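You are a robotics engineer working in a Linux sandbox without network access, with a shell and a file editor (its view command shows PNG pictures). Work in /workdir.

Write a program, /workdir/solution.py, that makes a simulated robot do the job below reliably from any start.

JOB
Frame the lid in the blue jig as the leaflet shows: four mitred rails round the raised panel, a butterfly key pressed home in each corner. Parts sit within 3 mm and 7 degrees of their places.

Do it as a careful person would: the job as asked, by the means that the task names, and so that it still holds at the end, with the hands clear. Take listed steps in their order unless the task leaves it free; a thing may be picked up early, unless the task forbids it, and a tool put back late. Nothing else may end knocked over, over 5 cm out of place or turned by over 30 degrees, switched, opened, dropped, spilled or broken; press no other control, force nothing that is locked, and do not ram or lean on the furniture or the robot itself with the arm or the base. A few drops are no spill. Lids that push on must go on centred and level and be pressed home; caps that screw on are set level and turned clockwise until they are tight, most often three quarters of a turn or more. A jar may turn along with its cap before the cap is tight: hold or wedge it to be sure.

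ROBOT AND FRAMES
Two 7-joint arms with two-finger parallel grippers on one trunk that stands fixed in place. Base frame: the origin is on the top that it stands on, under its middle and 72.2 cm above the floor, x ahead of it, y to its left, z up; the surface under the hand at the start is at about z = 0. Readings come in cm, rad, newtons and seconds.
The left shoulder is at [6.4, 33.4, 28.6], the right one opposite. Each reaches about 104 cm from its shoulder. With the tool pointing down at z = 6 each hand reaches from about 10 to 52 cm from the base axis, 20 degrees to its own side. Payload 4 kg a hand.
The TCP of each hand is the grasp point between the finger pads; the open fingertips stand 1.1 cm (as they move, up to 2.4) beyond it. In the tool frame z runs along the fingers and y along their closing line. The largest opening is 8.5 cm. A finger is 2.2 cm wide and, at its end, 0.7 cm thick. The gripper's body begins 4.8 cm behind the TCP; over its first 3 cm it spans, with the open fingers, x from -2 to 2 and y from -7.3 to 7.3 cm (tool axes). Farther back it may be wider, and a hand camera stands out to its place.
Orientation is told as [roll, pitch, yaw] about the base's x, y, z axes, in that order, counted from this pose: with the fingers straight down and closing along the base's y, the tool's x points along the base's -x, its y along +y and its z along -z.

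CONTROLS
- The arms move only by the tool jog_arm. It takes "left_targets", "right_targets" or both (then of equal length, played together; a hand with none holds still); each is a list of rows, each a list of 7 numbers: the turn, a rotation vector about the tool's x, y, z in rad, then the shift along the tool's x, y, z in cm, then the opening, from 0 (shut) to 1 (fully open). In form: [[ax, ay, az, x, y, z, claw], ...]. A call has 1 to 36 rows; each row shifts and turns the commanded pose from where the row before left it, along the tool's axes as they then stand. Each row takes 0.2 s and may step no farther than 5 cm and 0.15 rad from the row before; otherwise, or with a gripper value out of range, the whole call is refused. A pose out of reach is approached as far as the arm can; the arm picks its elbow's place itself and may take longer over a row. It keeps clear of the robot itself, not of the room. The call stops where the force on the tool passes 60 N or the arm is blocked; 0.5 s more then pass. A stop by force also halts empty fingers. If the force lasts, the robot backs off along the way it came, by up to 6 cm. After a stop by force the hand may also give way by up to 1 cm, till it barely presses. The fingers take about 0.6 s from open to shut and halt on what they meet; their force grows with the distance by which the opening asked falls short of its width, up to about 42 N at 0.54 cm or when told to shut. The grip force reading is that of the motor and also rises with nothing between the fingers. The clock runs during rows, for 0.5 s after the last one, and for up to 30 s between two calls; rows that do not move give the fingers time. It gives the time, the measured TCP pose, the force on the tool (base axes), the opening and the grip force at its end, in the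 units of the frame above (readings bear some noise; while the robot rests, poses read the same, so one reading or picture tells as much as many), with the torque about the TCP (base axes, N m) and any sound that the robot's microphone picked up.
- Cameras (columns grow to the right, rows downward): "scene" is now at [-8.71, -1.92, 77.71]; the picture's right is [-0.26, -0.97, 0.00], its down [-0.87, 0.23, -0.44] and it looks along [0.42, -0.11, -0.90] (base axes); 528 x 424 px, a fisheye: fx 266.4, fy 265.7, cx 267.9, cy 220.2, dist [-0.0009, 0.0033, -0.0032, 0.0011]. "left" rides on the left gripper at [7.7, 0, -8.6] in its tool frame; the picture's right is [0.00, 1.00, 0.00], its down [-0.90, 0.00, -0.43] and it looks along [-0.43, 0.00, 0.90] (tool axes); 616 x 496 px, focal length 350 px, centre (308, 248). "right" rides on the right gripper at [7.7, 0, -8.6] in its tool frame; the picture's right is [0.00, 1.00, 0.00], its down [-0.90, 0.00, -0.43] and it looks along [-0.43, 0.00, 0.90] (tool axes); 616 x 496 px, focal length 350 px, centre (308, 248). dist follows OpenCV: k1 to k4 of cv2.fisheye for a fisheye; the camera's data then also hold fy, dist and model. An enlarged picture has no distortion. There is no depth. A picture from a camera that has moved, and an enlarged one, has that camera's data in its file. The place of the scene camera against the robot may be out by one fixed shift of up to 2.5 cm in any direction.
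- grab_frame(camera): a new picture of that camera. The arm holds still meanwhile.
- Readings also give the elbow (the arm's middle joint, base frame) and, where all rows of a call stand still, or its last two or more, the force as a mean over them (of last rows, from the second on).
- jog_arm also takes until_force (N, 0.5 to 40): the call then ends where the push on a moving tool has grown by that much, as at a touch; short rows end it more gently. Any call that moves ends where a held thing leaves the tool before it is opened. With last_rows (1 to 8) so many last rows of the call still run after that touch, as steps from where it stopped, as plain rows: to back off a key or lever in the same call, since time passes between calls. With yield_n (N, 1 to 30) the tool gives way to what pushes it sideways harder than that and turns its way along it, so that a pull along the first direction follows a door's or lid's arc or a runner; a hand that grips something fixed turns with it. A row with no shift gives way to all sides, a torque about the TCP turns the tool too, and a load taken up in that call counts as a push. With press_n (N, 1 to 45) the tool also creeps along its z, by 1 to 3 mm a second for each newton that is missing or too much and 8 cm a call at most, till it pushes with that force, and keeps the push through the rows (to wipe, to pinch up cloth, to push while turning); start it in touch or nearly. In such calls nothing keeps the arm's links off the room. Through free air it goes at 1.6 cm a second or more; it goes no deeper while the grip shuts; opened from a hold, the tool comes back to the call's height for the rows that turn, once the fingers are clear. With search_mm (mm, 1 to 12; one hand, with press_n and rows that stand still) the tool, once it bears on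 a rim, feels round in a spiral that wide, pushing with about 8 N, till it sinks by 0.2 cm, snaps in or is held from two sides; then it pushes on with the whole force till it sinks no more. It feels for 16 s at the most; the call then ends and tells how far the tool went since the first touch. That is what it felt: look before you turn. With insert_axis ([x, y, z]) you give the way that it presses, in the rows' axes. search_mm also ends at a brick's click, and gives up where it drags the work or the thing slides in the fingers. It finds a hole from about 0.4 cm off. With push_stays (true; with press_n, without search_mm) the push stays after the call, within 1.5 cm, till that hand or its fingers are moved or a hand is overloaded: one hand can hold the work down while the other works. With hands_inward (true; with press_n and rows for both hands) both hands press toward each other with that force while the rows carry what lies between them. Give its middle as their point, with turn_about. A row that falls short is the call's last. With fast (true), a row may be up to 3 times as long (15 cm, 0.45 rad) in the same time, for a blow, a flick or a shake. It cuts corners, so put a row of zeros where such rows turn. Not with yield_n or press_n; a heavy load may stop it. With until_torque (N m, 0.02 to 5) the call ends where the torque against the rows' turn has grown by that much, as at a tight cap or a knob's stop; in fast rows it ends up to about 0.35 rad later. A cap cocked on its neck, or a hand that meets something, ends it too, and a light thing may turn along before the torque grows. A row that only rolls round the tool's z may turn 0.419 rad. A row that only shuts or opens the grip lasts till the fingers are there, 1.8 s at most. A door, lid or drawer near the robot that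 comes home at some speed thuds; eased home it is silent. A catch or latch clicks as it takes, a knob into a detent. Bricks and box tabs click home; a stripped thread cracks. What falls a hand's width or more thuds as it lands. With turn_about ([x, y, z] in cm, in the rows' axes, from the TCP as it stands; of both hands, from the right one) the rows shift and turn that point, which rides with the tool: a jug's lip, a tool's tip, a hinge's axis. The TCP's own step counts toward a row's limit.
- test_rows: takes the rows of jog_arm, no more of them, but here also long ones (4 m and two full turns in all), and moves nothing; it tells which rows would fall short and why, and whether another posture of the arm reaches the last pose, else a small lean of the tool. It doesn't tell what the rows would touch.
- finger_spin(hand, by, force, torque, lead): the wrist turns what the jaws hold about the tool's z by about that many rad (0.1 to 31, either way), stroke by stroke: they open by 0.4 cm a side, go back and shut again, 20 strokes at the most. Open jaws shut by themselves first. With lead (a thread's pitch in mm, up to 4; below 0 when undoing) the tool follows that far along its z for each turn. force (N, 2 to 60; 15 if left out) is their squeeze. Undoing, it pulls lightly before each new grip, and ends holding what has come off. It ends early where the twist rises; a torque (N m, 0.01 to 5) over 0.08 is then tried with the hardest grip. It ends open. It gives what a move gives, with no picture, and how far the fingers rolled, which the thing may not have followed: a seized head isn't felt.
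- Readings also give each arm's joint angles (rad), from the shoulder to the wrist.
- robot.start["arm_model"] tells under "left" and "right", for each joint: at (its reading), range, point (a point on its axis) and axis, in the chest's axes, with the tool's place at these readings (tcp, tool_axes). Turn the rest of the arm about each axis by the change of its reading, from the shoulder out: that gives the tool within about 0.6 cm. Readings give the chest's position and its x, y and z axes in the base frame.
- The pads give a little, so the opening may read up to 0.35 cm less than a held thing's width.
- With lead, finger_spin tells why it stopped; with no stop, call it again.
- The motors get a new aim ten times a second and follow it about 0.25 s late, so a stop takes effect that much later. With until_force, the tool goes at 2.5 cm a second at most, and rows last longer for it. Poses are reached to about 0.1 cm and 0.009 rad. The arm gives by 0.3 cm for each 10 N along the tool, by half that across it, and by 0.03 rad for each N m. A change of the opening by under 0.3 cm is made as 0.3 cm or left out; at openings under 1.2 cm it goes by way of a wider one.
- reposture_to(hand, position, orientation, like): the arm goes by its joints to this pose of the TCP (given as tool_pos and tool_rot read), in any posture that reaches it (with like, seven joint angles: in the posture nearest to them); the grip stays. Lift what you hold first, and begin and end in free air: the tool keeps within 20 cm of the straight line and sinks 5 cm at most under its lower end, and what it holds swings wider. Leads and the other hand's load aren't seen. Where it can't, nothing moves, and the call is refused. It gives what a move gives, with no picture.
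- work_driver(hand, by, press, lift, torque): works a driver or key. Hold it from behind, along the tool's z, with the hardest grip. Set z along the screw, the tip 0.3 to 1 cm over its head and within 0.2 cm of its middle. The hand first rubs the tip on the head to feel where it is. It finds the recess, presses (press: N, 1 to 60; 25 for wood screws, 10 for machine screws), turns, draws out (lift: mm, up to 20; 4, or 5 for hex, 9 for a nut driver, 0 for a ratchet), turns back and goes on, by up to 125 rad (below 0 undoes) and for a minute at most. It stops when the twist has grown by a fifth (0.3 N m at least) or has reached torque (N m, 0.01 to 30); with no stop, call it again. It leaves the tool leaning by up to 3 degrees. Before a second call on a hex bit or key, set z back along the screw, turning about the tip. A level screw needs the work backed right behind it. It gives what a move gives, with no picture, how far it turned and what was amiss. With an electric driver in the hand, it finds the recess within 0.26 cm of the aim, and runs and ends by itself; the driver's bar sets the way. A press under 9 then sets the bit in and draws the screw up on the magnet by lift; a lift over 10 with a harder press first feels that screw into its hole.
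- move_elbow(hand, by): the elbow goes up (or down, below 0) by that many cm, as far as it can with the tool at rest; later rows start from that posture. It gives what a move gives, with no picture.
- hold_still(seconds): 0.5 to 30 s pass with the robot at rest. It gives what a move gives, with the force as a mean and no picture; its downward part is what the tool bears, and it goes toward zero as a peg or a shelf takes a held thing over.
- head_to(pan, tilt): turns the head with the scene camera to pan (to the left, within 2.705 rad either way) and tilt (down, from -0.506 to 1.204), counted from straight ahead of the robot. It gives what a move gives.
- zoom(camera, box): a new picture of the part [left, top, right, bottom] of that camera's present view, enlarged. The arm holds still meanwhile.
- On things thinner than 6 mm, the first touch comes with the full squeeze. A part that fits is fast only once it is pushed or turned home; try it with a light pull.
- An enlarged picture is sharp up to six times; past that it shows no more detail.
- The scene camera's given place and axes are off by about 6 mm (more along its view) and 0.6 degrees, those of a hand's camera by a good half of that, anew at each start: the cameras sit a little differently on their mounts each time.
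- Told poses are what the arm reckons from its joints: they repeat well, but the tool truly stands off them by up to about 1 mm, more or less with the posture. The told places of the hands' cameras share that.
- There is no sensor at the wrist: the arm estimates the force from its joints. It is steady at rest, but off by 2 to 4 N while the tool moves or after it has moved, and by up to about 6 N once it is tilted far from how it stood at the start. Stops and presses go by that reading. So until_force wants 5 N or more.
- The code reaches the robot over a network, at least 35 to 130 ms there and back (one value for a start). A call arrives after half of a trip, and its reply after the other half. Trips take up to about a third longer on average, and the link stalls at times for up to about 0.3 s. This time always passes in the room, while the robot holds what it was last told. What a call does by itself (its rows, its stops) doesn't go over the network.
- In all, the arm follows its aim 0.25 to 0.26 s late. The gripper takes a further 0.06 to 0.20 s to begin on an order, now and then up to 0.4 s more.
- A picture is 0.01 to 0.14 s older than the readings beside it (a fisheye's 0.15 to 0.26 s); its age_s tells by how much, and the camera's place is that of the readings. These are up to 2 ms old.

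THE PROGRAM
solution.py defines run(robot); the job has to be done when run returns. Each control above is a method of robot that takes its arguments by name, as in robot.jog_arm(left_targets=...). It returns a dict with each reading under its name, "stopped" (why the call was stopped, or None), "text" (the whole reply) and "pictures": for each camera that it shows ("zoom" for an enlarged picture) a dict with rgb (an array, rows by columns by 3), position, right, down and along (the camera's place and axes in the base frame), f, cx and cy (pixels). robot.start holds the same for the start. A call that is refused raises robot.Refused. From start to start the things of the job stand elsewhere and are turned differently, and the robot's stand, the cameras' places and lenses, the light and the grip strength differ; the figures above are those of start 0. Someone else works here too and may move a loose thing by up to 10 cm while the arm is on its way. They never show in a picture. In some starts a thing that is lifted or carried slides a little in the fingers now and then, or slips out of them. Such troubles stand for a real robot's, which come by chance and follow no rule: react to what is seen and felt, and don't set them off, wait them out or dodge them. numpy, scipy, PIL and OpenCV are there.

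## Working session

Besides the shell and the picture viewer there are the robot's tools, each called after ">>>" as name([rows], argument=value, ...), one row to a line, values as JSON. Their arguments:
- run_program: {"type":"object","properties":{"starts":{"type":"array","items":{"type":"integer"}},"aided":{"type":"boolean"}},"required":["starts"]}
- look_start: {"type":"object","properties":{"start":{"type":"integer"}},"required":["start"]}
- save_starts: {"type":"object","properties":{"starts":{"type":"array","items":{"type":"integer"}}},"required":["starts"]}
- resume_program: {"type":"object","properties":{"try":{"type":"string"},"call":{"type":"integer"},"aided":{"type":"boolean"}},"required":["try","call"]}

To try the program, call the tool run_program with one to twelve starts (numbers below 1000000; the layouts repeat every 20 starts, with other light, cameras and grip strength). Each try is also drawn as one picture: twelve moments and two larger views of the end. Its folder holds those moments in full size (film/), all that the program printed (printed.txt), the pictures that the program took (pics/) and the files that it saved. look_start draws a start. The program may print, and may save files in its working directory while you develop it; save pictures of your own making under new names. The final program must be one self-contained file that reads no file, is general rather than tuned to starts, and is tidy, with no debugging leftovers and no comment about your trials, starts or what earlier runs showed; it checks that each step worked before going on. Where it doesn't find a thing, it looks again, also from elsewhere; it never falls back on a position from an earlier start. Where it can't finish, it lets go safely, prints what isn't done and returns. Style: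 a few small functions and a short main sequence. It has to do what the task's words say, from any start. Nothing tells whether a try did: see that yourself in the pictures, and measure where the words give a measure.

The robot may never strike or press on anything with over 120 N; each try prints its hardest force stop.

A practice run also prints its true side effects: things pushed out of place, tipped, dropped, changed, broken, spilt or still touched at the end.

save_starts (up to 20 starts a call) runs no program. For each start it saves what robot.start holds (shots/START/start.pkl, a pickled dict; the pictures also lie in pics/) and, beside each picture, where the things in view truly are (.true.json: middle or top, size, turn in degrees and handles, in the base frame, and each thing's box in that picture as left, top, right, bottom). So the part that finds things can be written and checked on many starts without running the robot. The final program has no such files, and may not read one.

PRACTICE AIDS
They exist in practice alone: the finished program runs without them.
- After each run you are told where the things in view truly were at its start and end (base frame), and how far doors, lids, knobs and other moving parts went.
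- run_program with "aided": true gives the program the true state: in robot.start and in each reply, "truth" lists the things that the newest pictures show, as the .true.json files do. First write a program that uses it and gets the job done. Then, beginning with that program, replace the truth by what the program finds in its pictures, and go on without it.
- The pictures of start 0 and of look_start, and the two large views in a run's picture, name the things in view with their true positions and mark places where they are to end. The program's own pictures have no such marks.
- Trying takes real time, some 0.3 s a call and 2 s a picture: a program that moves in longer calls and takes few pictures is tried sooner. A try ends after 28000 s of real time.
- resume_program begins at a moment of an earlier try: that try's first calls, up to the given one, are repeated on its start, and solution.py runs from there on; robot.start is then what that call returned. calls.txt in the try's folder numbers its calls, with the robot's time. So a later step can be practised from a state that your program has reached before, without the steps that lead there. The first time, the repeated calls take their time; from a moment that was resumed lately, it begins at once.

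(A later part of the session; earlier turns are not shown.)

```bash
cd /workdir && ls && cat build.sh && wc -l src/* && cat src/[a-y]_*.py | head -500
```

```text
ba.py
ba2.py
build.sh
data
dev.py
ed.py
exp
lib0.py
lib1.py
m.py
meas.py
mont.py
mount.py
park.py
pics
room.py
runs
shots
solution.py
src
src_v1
src_v2
src_v3
start0
t1.py
t10.py
t11.py
t12.py
t13.py
t14.py
t15.py
t16.py
t17.py
t18.py
t19.py
t2.py
t20.py
t21.py
t22.py
t23.py
t24.py
t25.py
t26.py
t27.py
t28.py
t29.py
t3.py
t30.py
t4.py
t5.py
t6.py
t7.py
t8.py
t9.py
tab.py
view
#!/bin/bash
# usage: build.sh [extra files]  -> solution.py
cd /workdir; cat src/[a-y]_*.py "$@" > solution.py
  249 src/a_geometry.py
  176 src/b_vision.py
  180 src/c_arm.py
  292 src/d_finding.py
  114 src/e_planning.py
  282 src/f_work.py
 1293 total
"""Frame the lid in the blue jig: long rails, short rails, panel, then four butterfly keys.

The right arm does the work and finds everything with its hand camera, by fitting the
edges of the known shapes to the pictures. Lengths are in cm; poses are 4 x 4 matrices.
"""
import collections
import functools
import itertools

import cv2
import numpy as np
from numpy.linalg import inv, norm
from scipy import ndimage, optimize, signal
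from scipy.spatial.transform import Rotation

# ---------------------------------------------------------------- poses


def pose(R=np.eye(3), p=(0, 0, 0)):
    T = np.eye(4)
    T[:3, :3], T[:3, 3] = R, p
    return T


def shift(x=0.0, y=0.0, z=0.0):
    return pose(p=(x, y, z))


def spin(x=0.0, y=0.0, z=0.0):
    """The turn by a rotation vector given in degrees."""
    return pose(Rotation.from_rotvec([x, y, z], degrees=True).as_matrix())


def from_twist(v):
    """The pose for six numbers: a rotation vector in rad, then a shift."""
    return pose(Rotation.from_rotvec(v[:3]).as_matrix(), v[3:6])


def to_twist(T):
    return np.r_[Rotation.from_matrix(T[:3, :3]).as_rotvec(), T[:3, 3]]


def apply(T, points):
    return np.asarray(points, float) @ T[:3, :3].T + T[:3, 3]


def apart(A, B):
    """The distance and the angle in degrees between two poses."""
    v = to_twist(inv(A) @ B)
    return norm(v[3:]), np.degrees(norm(v[:3]))


def bearing(v):
    return np.degrees(np.arctan2(v[1], v[0]))


def wrap(degrees):
    return (degrees + 180) % 360 - 180


def grid(*axes):
    return np.array(list(itertools.product(*axes)), float)


# ---------------------------------------------------------------- shapes


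def rectangle(x0, x1, y0, y1):
    (x0, x1), (y0, y1) = sorted((x0, x1)), sorted((y0, y1))
    return np.array([(x0, y0), (x1, y0), (x1, y1), (x0, y1)], float)


def hull(outline, z0, z1):
    """A convex, counter-clockwise prism as planes: inside, planes @ (x, y, z, 1) < 0."""
    outline = np.asarray(outline, float)
    side = np.roll(outline, -1, 0) - outline
    out = side[:, ::-1] * (1, -1) / norm(side, axis=1, keepdims=True)
    walls = np.c_[out, np.zeros(len(out)), -(out * outline).sum(1)]
    return np.vstack([walls, (0, 0, 1, -z1), (0, 0, -1, z0)])


def ring(outline, z):
    return [((*a, z), (*b, z)) for a, b in zip(outline, np.roll(outline, -1, 0))]


def posts(outline, z0, z1):
    return [((*a, z0), (*a, z1)) for a in outline]


def cage(outline, z0, z1):
    return ring(outline, z0) + ring(outline, z1) + posts(outline, z0, z1)


class Shape:
    """Points along the edges and convex hulls that fill it. A part also has a patch that shows from above,
    the turns that leave it alike, and edges that only its upper face has."""

    def __init__(self, name, edges, hulls, spacing, patch=None, alike=(), face=None):
        self.name, self.hulls, self.patch, self.alike = name, hulls, patch, [np.eye(4), *alike]
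        self.face = face and Shape(name, face, hulls, 0.1)
        points, tangents = [], []
        for a, b in np.array(edges, float):
            n = max(2, round(norm(b - a) / spacing))
            points += [a + (b - a) * (i + 1) / (n + 1) for i in range(n)]
            tangents += [(b - a) / norm(b - a)] * n
        self.points, self.tangents = np.array(points), np.array(tangents)
        self.half = np.abs(np.array(edges)).max((0, 1))

    def placed(self, T):
        return [planes @ inv(T) for planes in self.hulls]


def prisms(name, parts, spacing):
    """A shape made of convex prisms, each given by its outline, foot and top."""
    return Shape(name, [edge for part in parts for edge in cage(*part)], [hull(*part) for part in parts], spacing)


def make_rail(name, length):
    """The outer edge lies at +y; half a key's pocket is sunk into the top at each mitre."""
    tip, middle = length / 2, length / 2 - 1.8
    notch = [(-0.425, 0), (-0.775, 1.25), (0.775, 1.25), (0.425, 0)]
    end = [(tip - 3.6, -1.8)] + [(middle + (a - d) / 2 ** 0.5, (a + d) / 2 ** 0.5) for a, d in notch] + [(tip, 1.8)]
    top = np.array(end + [(-x, y) for x, y in end[::-1]])
    corners = top[[0, 5, 6, 11]]
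    edges = ring(top, 0.9) + ring(corners, -0.9) + posts(corners, -0.9, 0.9) + posts(top[[1, 4, 7, 10]], -0.1, 0.9)
    return Shape(name, edges, [hull(corners, -0.9, 0.9)], 0.15, corners, face=edges[1:4] + edges[7:10])


def bowtie(neck, end, length):
    half = np.array([(0, -neck), (length, -end), (length, end)]) / 2
    return np.vstack([half, -half])


def make_key():
    outline = bowtie(0.7, 1.4, 2.4)
    wings = [hull(side * outline[:4], -1.2, 1.2) for side in (1, -1)]
    return Shape("key", cage(outline, -1.2, 1.2), wings, 0.1, alike=[spin(z=180), spin(x=180), spin(y=180)])


def make_panel():
    body, field = PANEL_BODY, rectangle(-8.05, 8.05, -2.05, 2.05)
    diamond = np.array([(3.93, 0), (0, 1.28), (-3.93, 0), (0, -1.28)])
    edges = cage(body, -1.4, 0.4) + cage(field, 0.4, 1.4) + ring(diamond, 1.4)
    hulls = [hull(body, -1.4, 0.4), hull(field, 0.4, 1.4)]
    return Shape("panel", edges, hulls, 0.2, diamond, [spin(z=180)], ring(diamond, 1.4))


def make_jig():
    """The origin lies in the middle of the floor on which the frame is laid; a stop stands in each corner."""
    base = rectangle(-15, 15, -9, 9)
    edges, hulls = ring(base, 0), [hull(base, -2, 0)]
    (a, b), (c, d), (e, f) = (12.56, 6.56), (14.3, 8.3), (8.53, 3.53)
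    for x, y in grid((1, -1), (1, -1)):
        edges += ring(np.array([(a, b), (e, b), (e, d), (c, d), (c, f), (a, f)]) * (x, y), 0.9)
        hulls += [hull(rectangle(e * x, c * x, b * y, d * y), 0, 0.9), hull(rectangle(a * x, c * x, f * y, d * y), 0, 0.9)]
    return Shape("jig", edges, hulls, 0.25, base)


def make_board():
    outline = rectangle(-40, 40, -16, 16)
    return Shape("board", ring(outline, 0), [hull(outline, -1.2, 0)], 0.6, outline)


PANEL_BODY = rectangle(-8.85, 8.85, -2.85, 2.85)
LONG, SHORT = make_rail("long rail", 25), make_rail("short rail", 13)
KEY, PANEL, JIG, BOARD = make_key(), make_panel(), make_jig(), make_board()
POCKET = Shape("pocket", ring(bowtie(0.85, 1.55, 2.52), -0.2), [], 0.06)
LEAFLET = prisms("leaflet", [([(0, 0), (20, 0), (20, 27.5)], -21.5, 21.5)], 1.5)
OCTAGON = np.array([apply(spin(z=angle), (1.08, 0, 0))[:2] for angle in range(0, 360, 45)])
MAST = prisms("mast", [(4.6 * OCTAGON, 0, 5), (rectangle(-3.1, 3.1, -3.1, 3.1), 5, 9),
                       (rectangle(-12, 7.1, -2.6, 2.6), 8.8, 11), (rectangle(-11, 2, -2, 2), 11, 70)], 1.5)
FOOT = prisms("foot", [(6.8 * OCTAGON + (6, -33), 0, 36)], 1.5)
BEHIND_BOARD = shift(0, 17.5, -1.2) @ spin(z=90) @ spin(x=90)
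SLOTS = {LONG: [spin(z=a) @ shift(0, 4.7, 0.9) for a in (0, 180)],
         SHORT: [spin(z=a) @ shift(0, 10.7, 0.9) for a in (90, 270)],
         PANEL: [shift(z=1.4)],
         KEY: [shift(10.7 * x, 4.7 * y, 2.0) @ spin(z=-45 * x * y) for x, y in grid((1, -1), (1, -1))]}


class Thing:
    def __init__(self, shape, T, quality=1.0):
        self.shape, self.T, self.quality = shape, T, quality

    @property
    def at(self):
        return self.T[:3, 3]


def solids(things):
    return [h for thing in things for h in thing.shape.placed(thing.T)]


def tip_depth(width):
    """How far the fingertips stand beyond the TCP at an opening."""
    return 2.4 + 5.715 * (np.sqrt(1 - (width / 11.43 - 0.103) ** 2) - 0.9947)


@functools.cache
def gripper(width):
    """Fingers, their links, the palm, the wrist and the camera, in the tool frame."""
    inner, tip = width / 2, tip_depth(width)
    halves = [(1.15, inner, inner + 0.75, tip - 3.9, tip), (1.4, inner + 0.3, inner + 1.9, tip - 6.5, tip - 1.9),
              (2.0, inner + 0.9, max(6.5, inner + 3.6), -9, tip - 4.8)]
    boxes = [(-x, x, side * y0, side * y1, z0, z1) for x, y0, y1, z0, z1 in halves for side in (1, -1)]
    boxes += [(-2, 2, -5, 5, -9, -6.3), (-4.6, 4.6, -4.6, 4.6, -32, -8.8), (2, 10.3, -2.6, 2.6, -13, -9)]
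    return prisms("gripper", [(rectangle(*box[:4]), *box[4:]) for box in boxes], 0.5)


def clearance(points, hulls):
    """A lower bound on each point's distance from the hulls; below zero inside."""
    return np.min([(h[:, :3] @ points.T + h[:, 3:]).max(0) for h in hulls], 0)


def hidden(points, eye, hulls):
    """Whether a hull stands between each point and the eye."""
    out = np.zeros(len(points), bool)
    for h in hulls:
        start, end = h[:, :3] @ points.T + h[:, 3:] + 0.01, (h[:, :3] @ eye + h[:, 3])[:, None]
        t = start / (start - end + 1e-12)
        out |= np.where(start > end, t, 0).max(0, initial=0) < np.where(start < end, t, 1).min(0, initial=1)
    return out


def height(points, hulls):
    """The height of the desk or of the topmost hull under each point."""
    top = np.zeros(len(points))
    for h in hulls:
        rise = h[:, 2] + 1e-9
        z = -(points[:, :2] @ h[:, :2].T + h[:, 3]) / rise
        high, low = np.where(rise > 0, z, np.inf).min(1), np.where(rise < 0, z, -np.inf).max(1)
        top = np.maximum(top, np.where(high > low, high, 0))
    return top


def lowered(shape, T, hulls):
    """The pose raised or lowered until the shape just touches what is under it."""
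    points = apply(T, shape.points)
    return shift(z=(height(points, hulls) - points[:, 2]).max()) @ T


def gap(thing, others):
    """A lower bound on the thing's distance from the desk and from the others; below zero where they overlap."""
    points = apply(thing.T, thing.shape.points)
    least, low, high = points[:, 2].min(), points.min(0) - 2, points.max(0) + 2
    for other in others:
        theirs = apply(other.T, other.shape.points)
        if (theirs.max(0) > low).all() and (theirs.min(0) < high).all():
            least = min(least, clearance(points, solids([other])).min(), clearance(theirs, solids([thing])).min())
    return least


# ---------------------------------------------------------------- pictures and edge fitting


class Picture:
    """A picture of the hand camera, with the poses of the camera and the tool as it was taken."""

    def __init__(self, data, tool, width, mount=np.eye(4), cover=()):
        self.rgb = np.asarray(data["rgb"], np.float32)
        self.f, self.centre = data["f"], np.array([data["cx"], data["cy"]]) - 0.5
        axes = np.c_[data["right"], data["down"], data["along"]]
        self.told = pose(Rotation.from_matrix(axes).as_matrix(), data["position"])
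        self.tool, self.width, self.cover, self.blurs = tool, width, list(cover), {}
        self.remount(mount)

    def remount(self, mount):
        self.camera = self.told @ mount
        self.eye = self.camera[:3, 3]

    def project(self, points):
        """Pixels and depths of points in the base frame."""
        local = apply(inv(self.camera), points)
        depth = np.maximum(local[..., 2], 0.1)
        return self.centre + self.f * local[..., :2] / depth[..., None], depth

    def shows(self, points, hulls=(), margin=0.12):
        """Which points lie in the picture, behind neither the hulls nor the gripper."""
        pixels = self.project(points)[0]
        ok = ((pixels > 4) & (pixels < np.array(self.rgb.shape[1::-1]) - 5)).all(1)
        hand = [h - (0, 0, 0, margin) for h in gripper(round(self.width, 1)).placed(self.tool)[:7] + self.cover]
        ok[ok] = ~hidden(points[ok], self.eye, hand + list(hulls))
        return ok

    def blurred(self, sigma):
        """The logarithm of the colours, so that steps in it don't depend on the exposure."""
        if sigma not in self.blurs:
            self.blurs[sigma] = np.log(cv2.GaussianBlur(self.rgb, (0, 0), sigma) + 30)
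        return self.blurs[sigma]


def sample(image, pixels):
    flat = pixels.reshape(-1, pixels.shape[-2], 2).astype(np.float32)
    out = cv2.remap(image, flat, None, cv2.INTER_LINEAR, borderMode=cv2.BORDER_REPLICATE)
    return out.reshape(pixels.shape[:-1] + image.shape[2:])


def outline_in(picture, shape, T, hulls=()):
    """The shape's edge points that a picture shows, with their pixels, depths and normals there."""
    points = apply(T, shape.points)
    seen = picture.shows(points, shape.placed(T) + list(hulls))
    points = points[seen]
    pixels, depth = picture.project(points)
    along = picture.project(points + 0.01 * shape.tangents[seen] @ T[:3, :3].T)[0] - pixels
    length = norm(along, axis=1) + 1e-9
    ok = length * depth / picture.f > 0.003
    return points[ok], pixels[ok], depth[ok], (along[:, ::-1] * (1, -1) / length[:, None])[ok]


def edge_offsets(picture, pixels, normals, reach):
    """How far along each normal the best edge within `reach` pixels lies, and how clear it is (0 to 1)."""
    step = 2 ** int(np.clip(np.round(np.log2(reach / 5)), -1, 3))
    count = int(np.ceil(reach / step)) + 2
    offsets = np.arange(-count, count + 1) * step
    image, line = picture.blurred(max(0.7, 0.8 * step)), pixels[:, None] + offsets[:, None] * normals[:, None]
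    along = (normals[:, ::-1] * (1, -1))[:, None] * max(step, 1)
    before, middle, after = (sample(image, line + k * along) for k in (-1, 0, 1))
    across = norm(np.gradient(before + middle + after, axis=1), axis=2) / 3 * max(1 / step, 1)
    slope = across - 0.25 * norm(after - before, axis=2)
    peak = (slope[:, 1:-1] >= slope[:, :-2]) & (slope[:, 1:-1] >= slope[:, 2:])
    merit = peak * np.sqrt(slope[:, 1:-1].clip(0, 0.25)) * np.exp(-(offsets[1:-1] / reach) ** 2)
    rows, best = np.arange(len(pixels)), merit.argmax(1) + 1
    a, b, c = (slope[rows, best + k] for k in (-1, 0, 1))
    fine = np.clip(0.5 * (a - c) / np.minimum(a - 2 * b + c, -1e-6), -0.5, 0.5)
    strength = (merit.max(1) > 0) * b.clip(0)
    return offsets[best] + fine * step, strength ** 2 / (strength ** 2 + 0.025 ** 2)


def edge_terms(picture, shape, T, reach, hulls):
    """Edge misses in cm, their clearness, and their derivatives by a turn about T's origin and a shift."""
    points, pixels, depth, normals = outline_in(picture, shape, T, hulls)
    if len(points) < 5:
        return np.zeros(0), np.zeros(0), np.zeros((0, 6))
    offset, clear = edge_offsets(picture, pixels, normals, max(2.0, reach * picture.f / np.median(depth)))
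    slant = -(normals * (pixels - picture.centre)).sum(1) / picture.f
    push = np.c_[normals, slant] @ picture.camera[:3, :3].T
    return offset * depth / picture.f, clear, np.c_[np.cross(points - T[:3, 3], push), push]


FREE = np.full(6, 1e3)                          # how far a fit may turn (rad) and shift, about the base's axes
FLAT = np.array([1e-4, 1e-4, 1e3, 1e3, 1e3, 1e-3])
NUDGED = np.array([1e-4, 1e-4, 1e-3, 1e3, 1e3, 1e-3])
HELD = np.array([1e-3, 1e3, 1e-3, 1e3, 0.05, 1e3])      # with y along the closing line
TIPPING = np.array([1e-3, 1e3, 1e-3, 0.02, 0.05, 1e3])
SLIDING = np.array([1e-3, 4e-3, 1e-3, 0.02, 0.05, 1e3])


def robust_step(miss, clear, J, reach, stiff, moved):
    """The least-squares step, with stray edges weighed down and springs that pull back what has `moved`."""
    step = np.zeros(J.shape[1])
    for scale in (1.0, 0.5, 0.3, 0.3):
        weighted = J.T * clear / (1 + ((miss - J @ step) / (scale * reach)) ** 2)
        step = np.linalg.solve(weighted @ J + np.diag(stiff + 0.05), weighted @ miss - stiff * moved)
    return step


def nudged(T, step):
    return pose(from_twist(step)[:3, :3] @ T[:3, :3], T[:3, 3] + step[3:])


def fit(shape, T, pictures, reaches=(0.5, 0.25, 0.12, 0.06), slack=FREE, hulls=(), axes=np.eye(4)):
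    """Pull a pose onto the edges in the pictures. Returns it, with the share of its edges that were met."""
    moved, turn = np.zeros(6), np.kron(np.eye(2), axes[:3, :3])
    for reach in np.repeat(reaches, 2):
        miss, clear, J = map(np.concatenate, zip(*(edge_terms(p, shape, T, reach, hulls) for p in pictures)))
        if len(miss) < 20:
            return T, 0.0
        step = robust_step(miss, clear, J @ turn, reach, (reach / slack) ** 2, moved)
        T, moved = nudged(T, turn @ step), moved + step
    return T, float(np.mean(clear * np.exp(-((miss - J @ turn @ step) / (0.7 * reach)) ** 2)))


def calibrate(pictures, things):
    """Correct the camera's mount so that things of known height lie in the same place from all sides."""
    mount, poses = np.eye(4), [thing.T for thing in things]
    stiff = 0.05 + (0.1 / np.r_[np.full(6, 1e3), np.tile(FLAT, len(things))]) ** 2
    for reach in np.repeat((1.2, 0.6, 0.3, 0.15, 0.08), 3):
        terms = []
        for picture, (i, thing) in itertools.product(pictures, enumerate(things)):
            picture.remount(mount)
            miss, clear, J = edge_terms(picture, thing.shape, poses[i], reach, ())
            turn, R = J[:, :3] + np.cross(poses[i][:3, 3] - picture.eye, J[:, 3:]), picture.camera[:3, :3]
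            terms.append((miss, clear, np.hstack([-turn @ R, -J[:, 3:] @ R] + [J * (k == i) for k in range(len(things))])))
        step = robust_step(*map(np.concatenate, zip(*terms)), reach, stiff, 0)
        mount = mount @ from_twist(step[:6])
        poses = [nudged(T, v) for T, v in zip(poses, step[6:].reshape(-1, 6))]
    for picture in pictures:
        picture.remount(mount)
    for thing, T in zip(things, poses):
        thing.T = T
    return mount


@functools.lru_cache(8)
def edge_maps(picture, blur):
    """For eight directions, how clear an edge with that normal is at each pixel."""
    down, right = np.gradient(picture.blurred(max(0.7, blur / 2)), axis=(0, 1))
    angles = np.arange(8, dtype=np.float32) * np.pi / 8
    slopes = [np.sqrt((right * np.cos(a) + down * np.sin(a)) ** 2 @ np.ones(3, np.float32)) for a in angles]
    maps = [(slopes[i] - slopes[i - 4]).clip(0) ** 2 for i in range(8)]
    return np.float32([cv2.GaussianBlur(m / (m + (0.04 / max(1.4, blur)) ** 2), (0, 0), blur / 2) - 0.25 for m in maps])


def search(shape, guesses, pictures, span, step, slack, others=()):
    """Slide each guess over the table, though not onto other parts; fit the most promising and return the best."""
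    ticks = np.arange(-span, span + 1e-6, step)
    shifts, ranked = grid(ticks, ticks, [0]), []
    for point in others:
        shifts = shifts[norm((guesses[0][:3, 3] + shifts - point)[:, :2], axis=1) > 1.5]
    maps = [edge_maps(p, round(step * p.f / norm(guesses[0][:3, 3] - p.eye) * 3) / 3) for p in pictures]
    for T in guesses:
        total = np.zeros(len(shifts))
        for picture, strength in zip(pictures, maps):
            _, pixels, _, normals = (values[::2] for values in outline_in(picture, shape, T))
            moves = picture.project(T[:3, 3] + shifts)[0] - picture.project(T[:3, 3])[0]
            direction, rows, columns = np.round(bearing(normals.T) / 22.5).astype(int) % 8, *strength.shape[1:]
            cells = direction * rows * columns + np.round(pixels).astype(int) @ (1, columns)
            total += strength.take(cells[:, None] + np.round(moves).astype(int) @ (1, columns), mode="clip").sum(0)
        ranked.append((total.max(), shift(*shifts[total.argmax()]) @ T))
    ranked.sort(key=lambda entry: -entry[0])
    return best_fit(shape, [fit(shape, T, pictures, (2 * step, step, 0.1), slack) for _, T in ranked[:8]], pictures)


def best_fit(shape, fits, pictures):
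    """The fit that explains the most edges."""
    return max(fits, key=lambda f: (f[1] - 0.25) * sum(len(outline_in(p, shape, f[0])[0]) for p in pictures))


# ---------------------------------------------------------------- the arm

SHOULDER, UPPER_ARM, FOREARM, HAND = np.array([6.0, -33.0, 28.6]), 42.1, 31.4, 31.0
DOWN = spin(x=180)                                 # fingers down, camera toward +x
ZERO = spin(y=180)                                 # the pose from which the robot counts its angles
CAMERA = shift(7.7, 0, -8.7) @ spin(y=-25.5) @ spin(z=90)
FULL = 8.5                                         # the widest opening
FOLD = [(0.9, 0.75, 0, 0.85, 0, 1.54, 2.2), (1.4, 0.72, 1.0, 1.3, -0.6, 1.42, 2.2),
        (1.8, 0.45, 1.2, 1.8, -0.42, 1.17, 2.4), (1.75, -0.1, 0.4, 2.45, 0, 0.79, 2.8),
        (2.2, -0.1, 0, 2.45, 0, 0.79, 2.9), (2.8, 0.15, 0, 2.2, 0, 0.8, 2.9)]


class Failed(Exception):
    """A step didn't work."""


def facing(azimuth, pitch=0.0):
    """Fingers down with the camera toward an azimuth; pitch swings the fingertips that way."""
    return spin(z=azimuth) @ spin(y=-pitch) @ DOWN


def wrist(T):
    return T[:3, 3] - HAND * T[:3, 2] - SHOULDER


def lean_and_azimuth(T):
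    """The tool's lean from the vertical, and its camera's azimuth counted so that the last joint stays in range."""
    axis = np.cross((0, 0, -1), T[:3, 2])
    lean = axis / max(norm(axis), 1e-9) * np.degrees(np.arctan2(norm(axis), -T[2, 2]))
    heading = bearing(wrist(T))
    return lean, heading + wrap(bearing((spin(*-lean) @ T)[:3, 0]) - heading)


def arm_angles(T):
    """With the elbow up, in degrees: the upper arm's lean, and the wrist's bend in the arm's plane and in all."""
    w = wrist(T)
    span, out = np.clip(norm(w), 12, 73), np.r_[w[:2] / norm(w[:2]), 0]
    rise = np.arctan2(w[2], norm(w[:2]))
    lean = np.pi / 2 - rise - np.arccos((span ** 2 + UPPER_ARM ** 2 - FOREARM ** 2) / (2 * span * UPPER_ARM))
    drop = np.arccos((span ** 2 + FOREARM ** 2 - UPPER_ARM ** 2) / (2 * span * FOREARM)) - rise
    forearm, under = np.cos(drop) * out - (0, 0, np.sin(drop)), -np.sin(drop) * out - (0, 0, np.cos(drop))
    return np.degrees([lean, np.arcsin(0.9999 * under @ T[:3, 2]), np.arccos(0.9999 * forearm @ T[:3, 2])])


def cramped(T):
    """Whether a pose folds the arm too tightly, or nearly lines up two of its joints."""
    return norm(wrist(T)) < 25.5 or norm(wrist(T)[:2]) < 17 or arm_angles(T)[:2].min() < 7


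def strain(T):
    """How awkward a tool pose is for the right arm; infinite out of reach."""
    (lean, inward, bend), w = arm_angles(T), wrist(T)
    span, swing = norm(w), abs(lean_and_azimuth(T)[1] - bearing(w))
    elbow = norm(SHOULDER[:2] + UPPER_ARM * np.sin(np.radians(lean)) * w[:2] / norm(w[:2]))     # from the mast
    if cramped(T) or span > 72.5 or bend > 112 or swing > 168 or elbow < 10:
        return np.inf
    over = [(swing - 100) / 40, (20 - inward) / 8, (15 - lean) / 8, (bend - 95) / 12, (span - 66) / 4, (29 - span) / 3, (17 - elbow) / 2]
    return (np.maximum(over, 0) ** 2).sum()


def path(A, B, step=4.0):
    """Evenly spaced poses from A to B, turning the way that the last joint can."""
    (lean0, azimuth0), (lean1, azimuth1) = lean_and_azimuth(A), lean_and_azimuth(B)
    a, b, turn = A[:3, 3], B[:3, 3], abs(azimuth1 - azimuth0) + norm(lean1 - lean0)
    n = int(np.ceil(max(1e-6, norm(b - a) / step, turn / (2 + 1.5 * step))))
    return [shift(*(a + (b - a) * f)) @ spin(*(lean0 + (lean1 - lean0) * f)) @ facing(azimuth0 + (azimuth1 - azimuth0) * f)
            for f in np.arange(1, n + 1) / n]


def outward(T):
    """The pose, moved away from the shoulder if the arm is cramped there."""
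    w = wrist(T)[:2]
    return next((P for P in (shift(*d * w / norm(w)) @ T for d in range(25)) if not cramped(P)), T)
```

```bash
cd /workdir && cat src/[a-y]_*.py | sed -n 500,900p
```

```text
    return next((P for P in (shift(*d * w / norm(w)) @ T for d in range(25)) if not cramped(P)), T)


def swing(robot, hand, T, joints):
    """Go to a pose by the joints, in the posture nearest to the given one."""
    angles = Rotation.from_matrix((T @ inv(ZERO))[:3, :3]).as_euler("xyz")
    reply = robot.reposture_to(hand=hand, position=T[:3, 3].tolist(), orientation=angles.tolist(), like=list(joints))
    if reply["stopped"]:
        raise Failed(f"the {hand} arm was stopped: {reply['stopped']}")
    return reply


def fold_left_arm(robot):
    """Swing the idle arm out from under the shelf, fold it and put it behind the mast."""
    model = robot.start["arm_model"]["left"]
    for joints in FOLD:
        T = shift(*robot.start["chest position"])
        for point, axis, angle in zip(model["point"], model["axis"], np.subtract(joints, model["at"])):
            T = T @ shift(*point) @ spin(*np.degrees(angle) * np.array(axis)) @ inv(shift(*point))
        swing(robot, "left", T @ pose(np.array(model["tool_axes"]).T, model["tcp"]), joints)


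class Arm:
    """The right arm, its gripper and its camera."""

    def __init__(self, robot):
        self.robot, self.opening, self.mount = robot, FULL, np.eye(4)
        self.load = None                           # the part in the jaws, with its pose in the tool frame
        self.read(robot.start)
        self.aim = self.tool

    def read(self, reply):
        self.tool = pose(Rotation.from_euler("xyz", reply["right_tool_rot"]).as_matrix(), reply["right_tool_pos"]) @ ZERO
        self.width, self.force = reply["right_gripper_width"], np.array(reply["right_force"])
        self.reply = reply

    def rows(self, poses):
        return [[*to_twist(inv(A) @ B).tolist(), self.opening / FULL] for A, B in zip([self.aim] + poses, poses)]

    def follow(self, poses, **options):
        """Move through the poses. Returns whether the last one was reached."""
        for i in range(0, len(poses), 36):
            part = poses[i:i + 36]
            self.read(self.robot.jog_arm(right_targets=self.rows(part), **options))
            distance, angle = apart(self.tool, part[-1])
            if self.reply["stopped"] or distance > 0.7 or angle > 2:
                self.aim = self.tool
                return False
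            self.aim = part[-1]
        return True

    def move(self, T, step=4.0, **options):
        return self.follow(path(self.aim, T, step), **options)

    def held(self, T):
        """The load, as a list of no or one thing, with the tool at a pose."""
        return [Thing(self.load.shape, T @ self.load.T)] if self.load else []

    def gap(self, T, things):
        return min(gap(thing, things) for thing in [Thing(gripper(round(self.width, 1)), T)] + self.held(T))

    def travel(self, T, room, safe):
        """Go up, across at a safe height and down to a pose, clear of the room, and gently with a load."""
        if abs(self.reply["right_joint angles"][2]) > 0.7 and self.gap(self.aim, []) > safe - 1:
            self.read(self.robot.move_elbow(hand="right", by=30))
        for floor in (safe, safe + 6, safe + 14):
            raised = lambda P: shift(z=max(0, floor - self.gap(P, []))) @ P
            across = [outward(raised(P)) for P in [self.aim] + path(raised(self.aim), raised(T))]
            if min(self.gap(P, room) for P in across[1:]) > 0.5:
                break
        rise, run = (0.8, 1.6) if self.load else (2.0, 4.0)
        legs = zip([self.aim] + across, across + [T], [rise] + [run] * (len(across) - 1) + [rise])
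        arrived = self.follow([P for leg in legs for P in path(*leg)])
        self.aim = self.tool                       # rows are relative, so small errors would add up
        return arrived

    def swing_to(self, T):
        """Go to a high pose by the joints, which also brings the arm back to its plain posture."""
        if self.aim[2, 3] < 20:
            self.move(outward(shift(z=20 - self.aim[2, 3]) @ self.aim), 1 if self.load else 3)
        heading, azimuth = np.radians([bearing(wrist(T)), lean_and_azimuth(T)[1]])
        self.read(swing(self.robot, "right", T, [heading, 0.3, 0, 1.7, 0, 1.0, azimuth - heading]))
        self.aim = T

    def set_opening(self, opening):
        self.opening = float(np.clip(opening, 0, FULL))
        self.follow([self.aim] * 2)

    def picture(self, point=None, times=1.0):
        """A new picture, enlarged so many times about a point."""
        if times == 1:
            data = self.robot.grab_frame(camera="right")["pictures"]["right"]
        else:
            lens = self.robot.start["pictures"]["right"]
            local, size = apply(inv(self.tool @ CAMERA @ self.mount), point), np.array(lens["rgb"].shape[1::-1])
            half = size / times / 2
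            middle = np.clip((lens["cx"], lens["cy"]) + lens["f"] * local[:2] / local[2], half, size - half)
            box = np.r_[middle - half, middle + half].round().astype(int).tolist()
            data = self.robot.zoom(camera="right", box=box)["pictures"]["zoom"]
        return Picture(data, self.tool, self.width, self.mount, solids(self.held(self.tool)))


def viewpoint(point, azimuth, pitch, distance):
    """The tool pose that shows a point from a distance, just above the fingers in the picture."""
    turn = facing(azimuth, pitch)
    return shift(*(point - apply(turn @ CAMERA, distance * np.array([0, -0.2, 0.98])))) @ turn


# ---------------------------------------------------------------- finding things on the table

SURVEY = [(53, -43, -45), (36, -23, -45), (25, -10, 135), (40, -27, 135)]     # x, y and azimuth
SURE = 0.45                                        # the share of a part's edges that must be met
TINTS = np.array([(1, -1.6, 0.6), (-1, 0, 1), (0.4, 0.4, 0.2)]).T     # from a colour's logarithm to red, blue and bright
CELL = 0.25
CELLS = grid(np.arange(-10, 95, CELL), np.arange(-85, 35, CELL), [2.6]).reshape(420, 480, 3)


def chart(pictures, rise=0.0):
    """Maps of the table from above: how red, blue and bright each cell is, and how unlike its surroundings."""
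    total, weights, cells = np.zeros((*CELLS.shape[:2], 4)), np.full(CELLS.shape[:2], 1e-9), CELLS + (0, 0, rise)
    for picture in pictures:
        seen = picture.shows(cells.reshape(-1, 3), margin=0.7).reshape(weights.shape)
        colour = picture.blurred(1.0)
        ground = np.log(cv2.medianBlur(picture.rgb.astype(np.uint8), 51) + 30.0)
        features = np.dstack([colour @ TINTS, norm(colour - ground, axis=2)])
        weight = seen * ((picture.eye[2] - 2.6) / norm(CELLS - picture.eye, axis=2)) ** 12
        total += weight[..., None] * sample(features.astype(np.float32), picture.project(cells)[0])
        weights += weight
    return np.where(weights > 1e-8, total.transpose(2, 0, 1) / weights, np.nan)


def locate(layer, patch, band, depth=np.inf):
    """The pose at which a patch best parts the layer's ones from its minus ones, and how well it does."""
    reach = np.ceil((norm(patch, axis=1).max() + band + 1) / CELL)
    ticks = np.arange(-reach, reach + 1) * CELL
    outside = clearance(grid(ticks, ticks, [0]), [hull(patch, -99, 99)]).reshape(len(ticks), -1)
    inner, outer = (outside < 0) & (outside > -depth), (outside > 0) & (outside < band)
    kernel, layer = (inner / inner.sum() - outer / outer.sum()) / 2, np.nan_to_num(layer).clip(-1, 1).astype(np.float32)
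    turned = (cv2.warpAffine(kernel, cv2.getRotationMatrix2D((reach, reach), yaw, 1), kernel.shape) for yaw in range(0, 360, 4))
    scores = np.array([cv2.filter2D(layer, -1, k, borderType=cv2.BORDER_CONSTANT) for k in turned])
    turn, i, j = np.unravel_index(scores.argmax(), scores.shape)
    return shift(*CELLS[i, j, :2]) @ spin(z=4 * turn), scores.max()


def near(things, margin):
    """The cells within a margin of the things' footprints."""
    mask = np.zeros(CELLS.shape[:2], np.uint8)
    for thing in things:
        cells = (apply(thing.T, thing.shape.points)[:, :2] - CELLS[0, 0, :2]) / CELL
        cv2.fillConvexPoly(mask, cv2.convexHull(cells[:, ::-1].round().astype(np.int32)), 1)
    return ndimage.distance_transform_edt(1 - mask) * CELL <= margin if things else mask > 0


def key_poses(point, ground, leaning=False):
    """Ways in which a key may stand, or else lean, on any of the floors near a point."""
    floors = np.unique(height(grid(*(v + np.arange(-2, 3) for v in point[:2]), [0]), ground).round(1))
    tilts = [turn for a in (range(15, 90, 15) if leaning else [90]) for turn in (spin(x=a), spin(y=a), spin(x=90) @ spin(z=a))]
    stands = [lowered(KEY, turn, []) for turn in (tilts if leaning else [np.eye(4), *tilts[:2]])]
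    yaws = range(0, 360, 12) if leaning else range(0, 180, 10)
    return [shift(*point[:2], z) @ spin(z=yaw) @ stand for z in floors for yaw in yaws for stand in stands]


def resting_poses(shape, T, ground, rolls, pitches=(0,)):
    """Ways in which a rail or the panel may lie near a pose: on the ground there or, if level, on a lower floor beside it."""
    poses, flat = [], shift(*T[:2, 3]) @ spin(z=bearing(T[:3, 0]))
    floors = np.unique(height(apply(flat, shape.points), ground).round(1))
    for yaw, pitch, roll in grid(range(-10, 11, 2), pitches, rolls):
        P = flat @ spin(z=yaw) @ spin(y=pitch) @ spin(x=roll) @ spin(y=180 * (roll > 90 and shape is not PANEL))
        poses += [lowered(shape, P, ground)] if len(pitches) > 1 else [shift(z=z) @ lowered(shape, P, []) for z in floors]
    return poses


def face_shown(shape, T, pictures):
    """How well the edges that only a part's upper face has are met; 0 where they are hidden."""
    return fit(shape.face, T, pictures, (0.2, 0.1), NUDGED)[1] if shape.face else 0


def stable(shape, T, ground):
    """Whether a part lies level and is borne on all sides of its middle."""
    points = apply(T, shape.points)
    under = height(points, ground)
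    angles = np.sort(bearing((points[under > under.max() - 0.05] - T[:3, 3]).T))
    return np.abs(T[2, :3]).max() > 1 - 1e-7 and np.diff(angles, append=angles[0] + 360).max() < 180


def levelled(shape, T, ground):
    axis = np.abs(T[2, :3]).argmax()
    lean = np.cross(T[:3, axis] * np.sign(T[2, axis]), (0, 0, 1))
    return lowered(shape, nudged(T, np.r_[lean / np.sinc(np.arcsin(norm(lean)) / np.pi), 0, 0, 0]), ground)


def identify(shape, T, pictures, ground, others):
    """The part that lies near a pose. One that can lie level there and looks so is taken as level."""
    if shape is KEY:
        fits = [search(KEY, key_poses(T[:3, 3], ground, leaning), pictures, 2.4, 0.12, FREE, others) for leaning in (False, True)]
    else:
        fits = [search(shape, resting_poses(shape, T, ground, [roll]), pictures, 2.4, 0.25, FLAT) for roll in (0, 180, 90, -90)]
        leaning = resting_poses(shape, T, ground, range(-90, 270, 15), range(-12, 13, 6))
        fits.append(search(shape, leaning, pictures, 2.4, 0.25, FREE))
    merit = lambda f: f[1] / (0.7 if stable(shape, f[0], ground) else 1)
    face_up = [(T, quality) for T, quality in fits if T[2, 2] > 0.7 and min(quality, face_shown(shape, T, pictures)) > SURE]
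    best = max(face_up or fits, key=merit)
    T, quality = max(best, fit(shape, levelled(shape, best[0], ground), pictures, (0.4, 0.2, 0.1), FLAT), key=merit)
    if shape in (LONG, SHORT):                     # only its notches tell a rail from an overturned one
        T = max((T, T @ spin(y=180)), key=lambda T: face_shown(shape, T, pictures) or 0.27)
    return Thing(shape, T, quality)


class Bench:
    """What is known of the table: the board, the jig, the parts seated in it and those that lie loose."""

    def __init__(self, arm):
        self.arm, self.seated, self.loose, self.surveys = arm, [], [], 0
        self.board = self.jig = self.grey = None
        self.tried = []                            # where parts have been looked at

    def place(self, shape, slot):
        return self.jig.T @ SLOTS[shape][slot]

    def free_slots(self, shape):
        return [i for i in range(len(SLOTS[shape])) if (shape, i) not in self.seated]

    def next_shape(self):
        return next(filter(self.free_slots, SLOTS), None)

    def fixed(self):
        return [self.board, self.jig] + [Thing(shape, self.place(shape, i)) for shape, i in self.seated]

    def room(self):
        """The leaflet, which leans behind the board, the robot's mast and the arm's foot."""
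        leaflet = [Thing(LEAFLET, self.board.T @ BEHIND_BOARD)] if self.board else []
        return [Thing(MAST, np.eye(4)), Thing(FOOT, np.eye(4))] + leaflet

    def sure(self, but=None):
        return [thing for thing in self.loose if thing is not but and thing.quality > SURE]

    def obstacles(self, but=None):
        return self.fixed() + self.room() + self.sure(but)

    def tries(self, part):
        return sum(norm(point[:2] - part.at[:2]) < 2 for point in self.tried)

    def travel(self, T):
        things = self.fixed() + self.sure() if self.jig else []
        top = max([4.1] + [apply(thing.T, thing.shape.points)[:, 2].max() for thing in things])
        return self.arm.travel(T, self.room(), top + (1.6 if self.arm.load else 3))

    def views(self, point, distance, pitch, count, times=1.0):
        """Pictures of a point from different sides."""
        pictures, used, start = [], [], lean_and_azimuth(self.arm.aim)[1]
        for _ in range(count):
            def cost(choice):
                T = viewpoint(point, *choice, distance)
                again = sum(abs(wrap(choice[0] - azimuth)) < 85 for azimuth in used)
                return strain(T) + 0.03 * abs(choice[1] - pitch) + abs(lean_and_azimuth(T)[1] - start) / 200 + 9 * again
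            choices = sorted(grid(range(-180, 180, 15), range(-25, 45, 10)), key=cost)[:150]
            poses = ((choice[0], viewpoint(point, *choice, distance)) for choice in choices if cost(choice) < np.inf)
            for azimuth, T in itertools.islice((entry for entry in poses if self.arm.gap(entry[1], self.room()) > 1.5), 4):
                if self.travel(T):
                    pictures.append(self.arm.picture(point, times))
                    used.append(azimuth)
                    break
        if not pictures:
            raise Failed("a place to look from wasn't reached")
        return pictures

    def survey(self):
        """Look the table over, each time from other places, and note where everything is."""
        pictures, turn = [], (0, 25, -25, 12, -12)[self.surveys % 5]
        self.surveys += 1
        for x, y, azimuth in SURVEY:
            self.arm.swing_to(shift(x, y, 28 + abs(turn) / 8) @ facing(azimuth + turn, 25))
            pictures.append(self.arm.picture())
        self.find_jig(pictures)
        if not self.arm.load:
            self.find_parts(pictures)
        note('loose', None, [], *[(t.shape.name[0], t.at.round(0), t.quality) for t in self.loose])

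    def find_jig(self, pictures):
        red, blue, bright, _ = chart(pictures)
        unlike_desk = blue - np.nanpercentile(blue, 25) - 0.1
        board = self.board or Thing(BOARD, shift(z=1.2) @ locate(unlike_desk * 20, BOARD.patch, 1.5, 2.5)[0])
        self.grey = np.nanmedian(np.array([red, blue, bright])[:, near([board], 0)], axis=1)
        jig_or_rail = np.maximum(blue - self.grey[1], (red - self.grey[0]) * bool(self.seated)) - 0.06
        T = shift(z=3.2) @ locate(jig_or_rail * 20, JIG.patch, 1.5, 5)[0]
        if self.jig and T[:3, 0] @ self.jig.T[:3, 0] < 0:
            T = T @ spin(z=180)
        guesses = [[T @ spin(z=yaw) for yaw in range(-12, 13, 2)]] + ([[self.jig.T]] if self.jig else [])
        jig = Thing(JIG, *max((search(JIG, g, pictures, 2.1, 0.3, FLAT) for g in guesses), key=lambda f: f[1]))
        if not self.board:
            pictures += self.views(jig.at, 30, 5, 3)
            self.arm.mount = calibrate(pictures, [jig])
        T, quality = fit(JIG, jig.T, pictures, (0.4, 0.2, 0.1), FLAT)
        note("jig", None, [], T[:3, 3], bearing(T[:3, 0]), quality, to_twist(self.arm.mount))
        if quality < 0.3:
            raise Failed("the jig wasn't found")
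        board.T = fit(BOARD, board.T @ spin(z=180 * (board.T[0, 1] < 0)), pictures, (1.5, 0.7, 0.3, 0.15), FLAT)[0]
        self.board, self.jig = board, Thing(JIG, T)

    def spot(self, shape, layer, patch):
        """Note a part as loose if a layer shows its patch; for one that is due, a hint is worth a closer look."""
        T, score = locate(layer, patch, 1.0)
        if score > (0.33 if shape is self.next_shape() else SURE):
            self.loose.append(Thing(shape, lowered(shape, T, solids(self.fixed())), score))

    def find_parts(self, pictures):
        (red, _, _, odd), self.loose = chart(pictures), []
        away = near(self.room(), 0.5) | ~near([self.board], 16)
        for shape in [shape for shape in (LONG, SHORT) for _ in self.free_slots(shape)]:
            taken = away | near(self.sure(), 0.8) | near(self.fixed()[2:], 0.3)
            self.spot(shape, np.where(taken, -1, (red - np.nanmedian(red) - 0.07) * 25), shape.patch)
        if self.free_slots(PANEL):
            self.find_panel(pictures, away | near(self.sure(), 0.8))
        odd = np.nan_to_num(odd).clip(0, 0.3) * ~(away | near([self.jig], 1.5) | near(self.sure(), 1.8) | near(self.room(), 3))
        self.find_keys(pictures, odd)

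    def find_panel(self, pictures, taken):
        """Look for a red diamond on pine and, as the panel may be overturned, for pine on the board."""
        red, blue, bright, _ = chart(pictures, 1.1)
        red, pine = (red - np.nanmedian(red) - 0.06) * 25, np.minimum(self.grey[1] - blue - 0.08, bright - self.grey[2]) * 20
        self.spot(PANEL, np.where(taken | (np.maximum(red, pine) < 0), 0, red), PANEL.patch)
        if self.next_shape() is PANEL:
            self.spot(PANEL, np.where(near(self.sure(), 1) | ~near([self.board], 0), -1, pine), PANEL_BODY)

    def maple(self, key, pictures):
        """How well a key's colour suits maple, from 0 to 1: half of it should look yellow, and its top bright."""
        points = apply(key.T, 0.6 * KEY.points)
        colours = [sample(p.blurred(1.0), p.project(points)[0])[p.shows(points)] for p in pictures]
        red, blue, bright = (np.vstack(colours) @ TINTS - self.grey).T
        yellow = np.sum((red < 0.07) & (blue < -0.03)) / max(len(red), len(points))
        return min(1.0, 2 * yellow) if np.sum(bright > -0.3) > 0.1 * len(bright) else 0.0

    def fits_in(self, part):
        """Whether a part stays out of the desk and of what is fixed, but for a key's foot in a pocket."""
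        pockets = [self.place(KEY, slot)[:3, 3] for slot in self.free_slots(KEY) if part.shape is KEY]
        return gap(part, self.fixed()) > -0.4 or any(norm(part.at - point) < 1.8 for point in pockets)

    def find_keys(self, pictures, odd):
        """Try the key's outline where the table looks odd and, if keys are due, in the pockets and all over the jig."""
        def strange():
            cell = CELLS.reshape(-1, 3)[ndimage.gaussian_filter(odd, 0.7 / CELL).argmax()]
            odd[norm(CELLS - cell, axis=2) < 1.2] = 0
            return cell
        wanted, ground = len(self.free_slots(KEY)), solids(self.fixed())
        cells = (strange() for _ in range(wanted + 4))
        if self.next_shape() is KEY:
            sunk = [Thing(KEY, self.place(KEY, slot), 0.9) for slot in self.free_slots(KEY)]
            self.loose += [key for key in sunk if self.maple(key, pictures) > 0.5]
            tiles = apply(self.jig.T, grid(np.linspace(-16, 16, 9), np.linspace(-10, 10, 6), [1]))
            cells = itertools.chain(cells, tiles, (strange() for _ in range(16)))
        for cell in cells:
            if sum(thing.shape is KEY and thing.quality > 0.55 for thing in self.loose) >= wanted:
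                break
            seen = [p for p in pictures if p.shows(cell[None])[0]] or pictures
            others = [thing.at for thing in self.sure() + self.fixed()[2:] if thing.shape is KEY]
            key = Thing(KEY, *search(KEY, key_poses(cell, ground), seen, 2.4, 0.12, FLAT, others))
            key.quality *= self.maple(key, seen)
            odd[near([key], 0.6)] = 0
            if key.quality > 0.33 and self.fits_in(key) and all(norm((key.at - point)[:2]) > 1.3 for point in others):
                self.loose = [thing for thing in self.loose if thing.shape is not KEY or norm(thing.at - key.at) > 1.3] + [key]

    def sits(self, shape, slot, pictures):
        """Whether pictures show a part in a slot."""
        place = self.place(shape, slot)
        others = solids([thing for thing in self.fixed()[1:] if norm(thing.at - place[:3, 3]) > 0.1])
        T, quality = fit(shape, place, pictures, (0.3, 0.2, 0.1), FLAT, [h + (0, 0, 0, 0.1) for h in others])
        distance, angle = apart(T, place)
        note("sits", None, [], shape.name, slot, quality, distance, angle)
        if shape is KEY:
            return quality > 0.4 and distance < 0.25 and angle < 6 and self.maple(Thing(KEY, T), pictures) > 0.5
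        return quality > 0.48 and distance < 0.3 and angle < 2

    def examine(self, part):
        """Measure a loose part from close by. Returns it, if it is there, and the slot in which it already lies, if any."""
        shape, small = part.shape, part.shape is KEY
        self.loose.remove(part)
        self.tried.append(part.at)
        pictures = self.views(part.at, 24, -15 if small else 5, 2, 2.5 if small else 1.0)
        for slot in self.free_slots(shape):
            if norm((self.place(shape, slot)[:3, 3] - part.at)[:2]) < 2.5 and self.sits(shape, slot, pictures):
                return part, slot
        others = [thing.at for thing in self.sure() + self.fixed()[2:] if thing.shape is KEY and small]
        part = identify(shape, part.T, pictures, solids(self.fixed()), others)
        note("exam", pictures[-1], [part], shape.name, part.at, part.T[2, :3], part.quality, part)
        if small:                                  # the panel's grain may pass for a key's edges
            part.quality = part.quality * self.maple(part, pictures) - 0.1 * (norm((part.at - self.jig.at)[:2]) < 10)
        if part.quality < SURE or not self.fits_in(part):
            note("TROUBLE absent", None, [], shape.name)
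            return None, None
        self.loose.append(part)
        return part, None

    def inspect(self):
        """Look at the frame from several sides, and take back as loose whatever isn't in its place."""
        pictures = self.views(self.jig.at + (0, 0, 2), 26, 5, 3)
        self.jig.T = fit(JIG, self.jig.T, pictures, (0.6, 0.3, 0.15, 0.1), FLAT, solids(self.fixed()[2:]))[0]
        self.seated = [entry for entry in self.seated if self.sits(*entry, pictures)]
        note("end", pictures[-1], self.fixed()[2:])


# ---------------------------------------------------------------- choosing a grip
```

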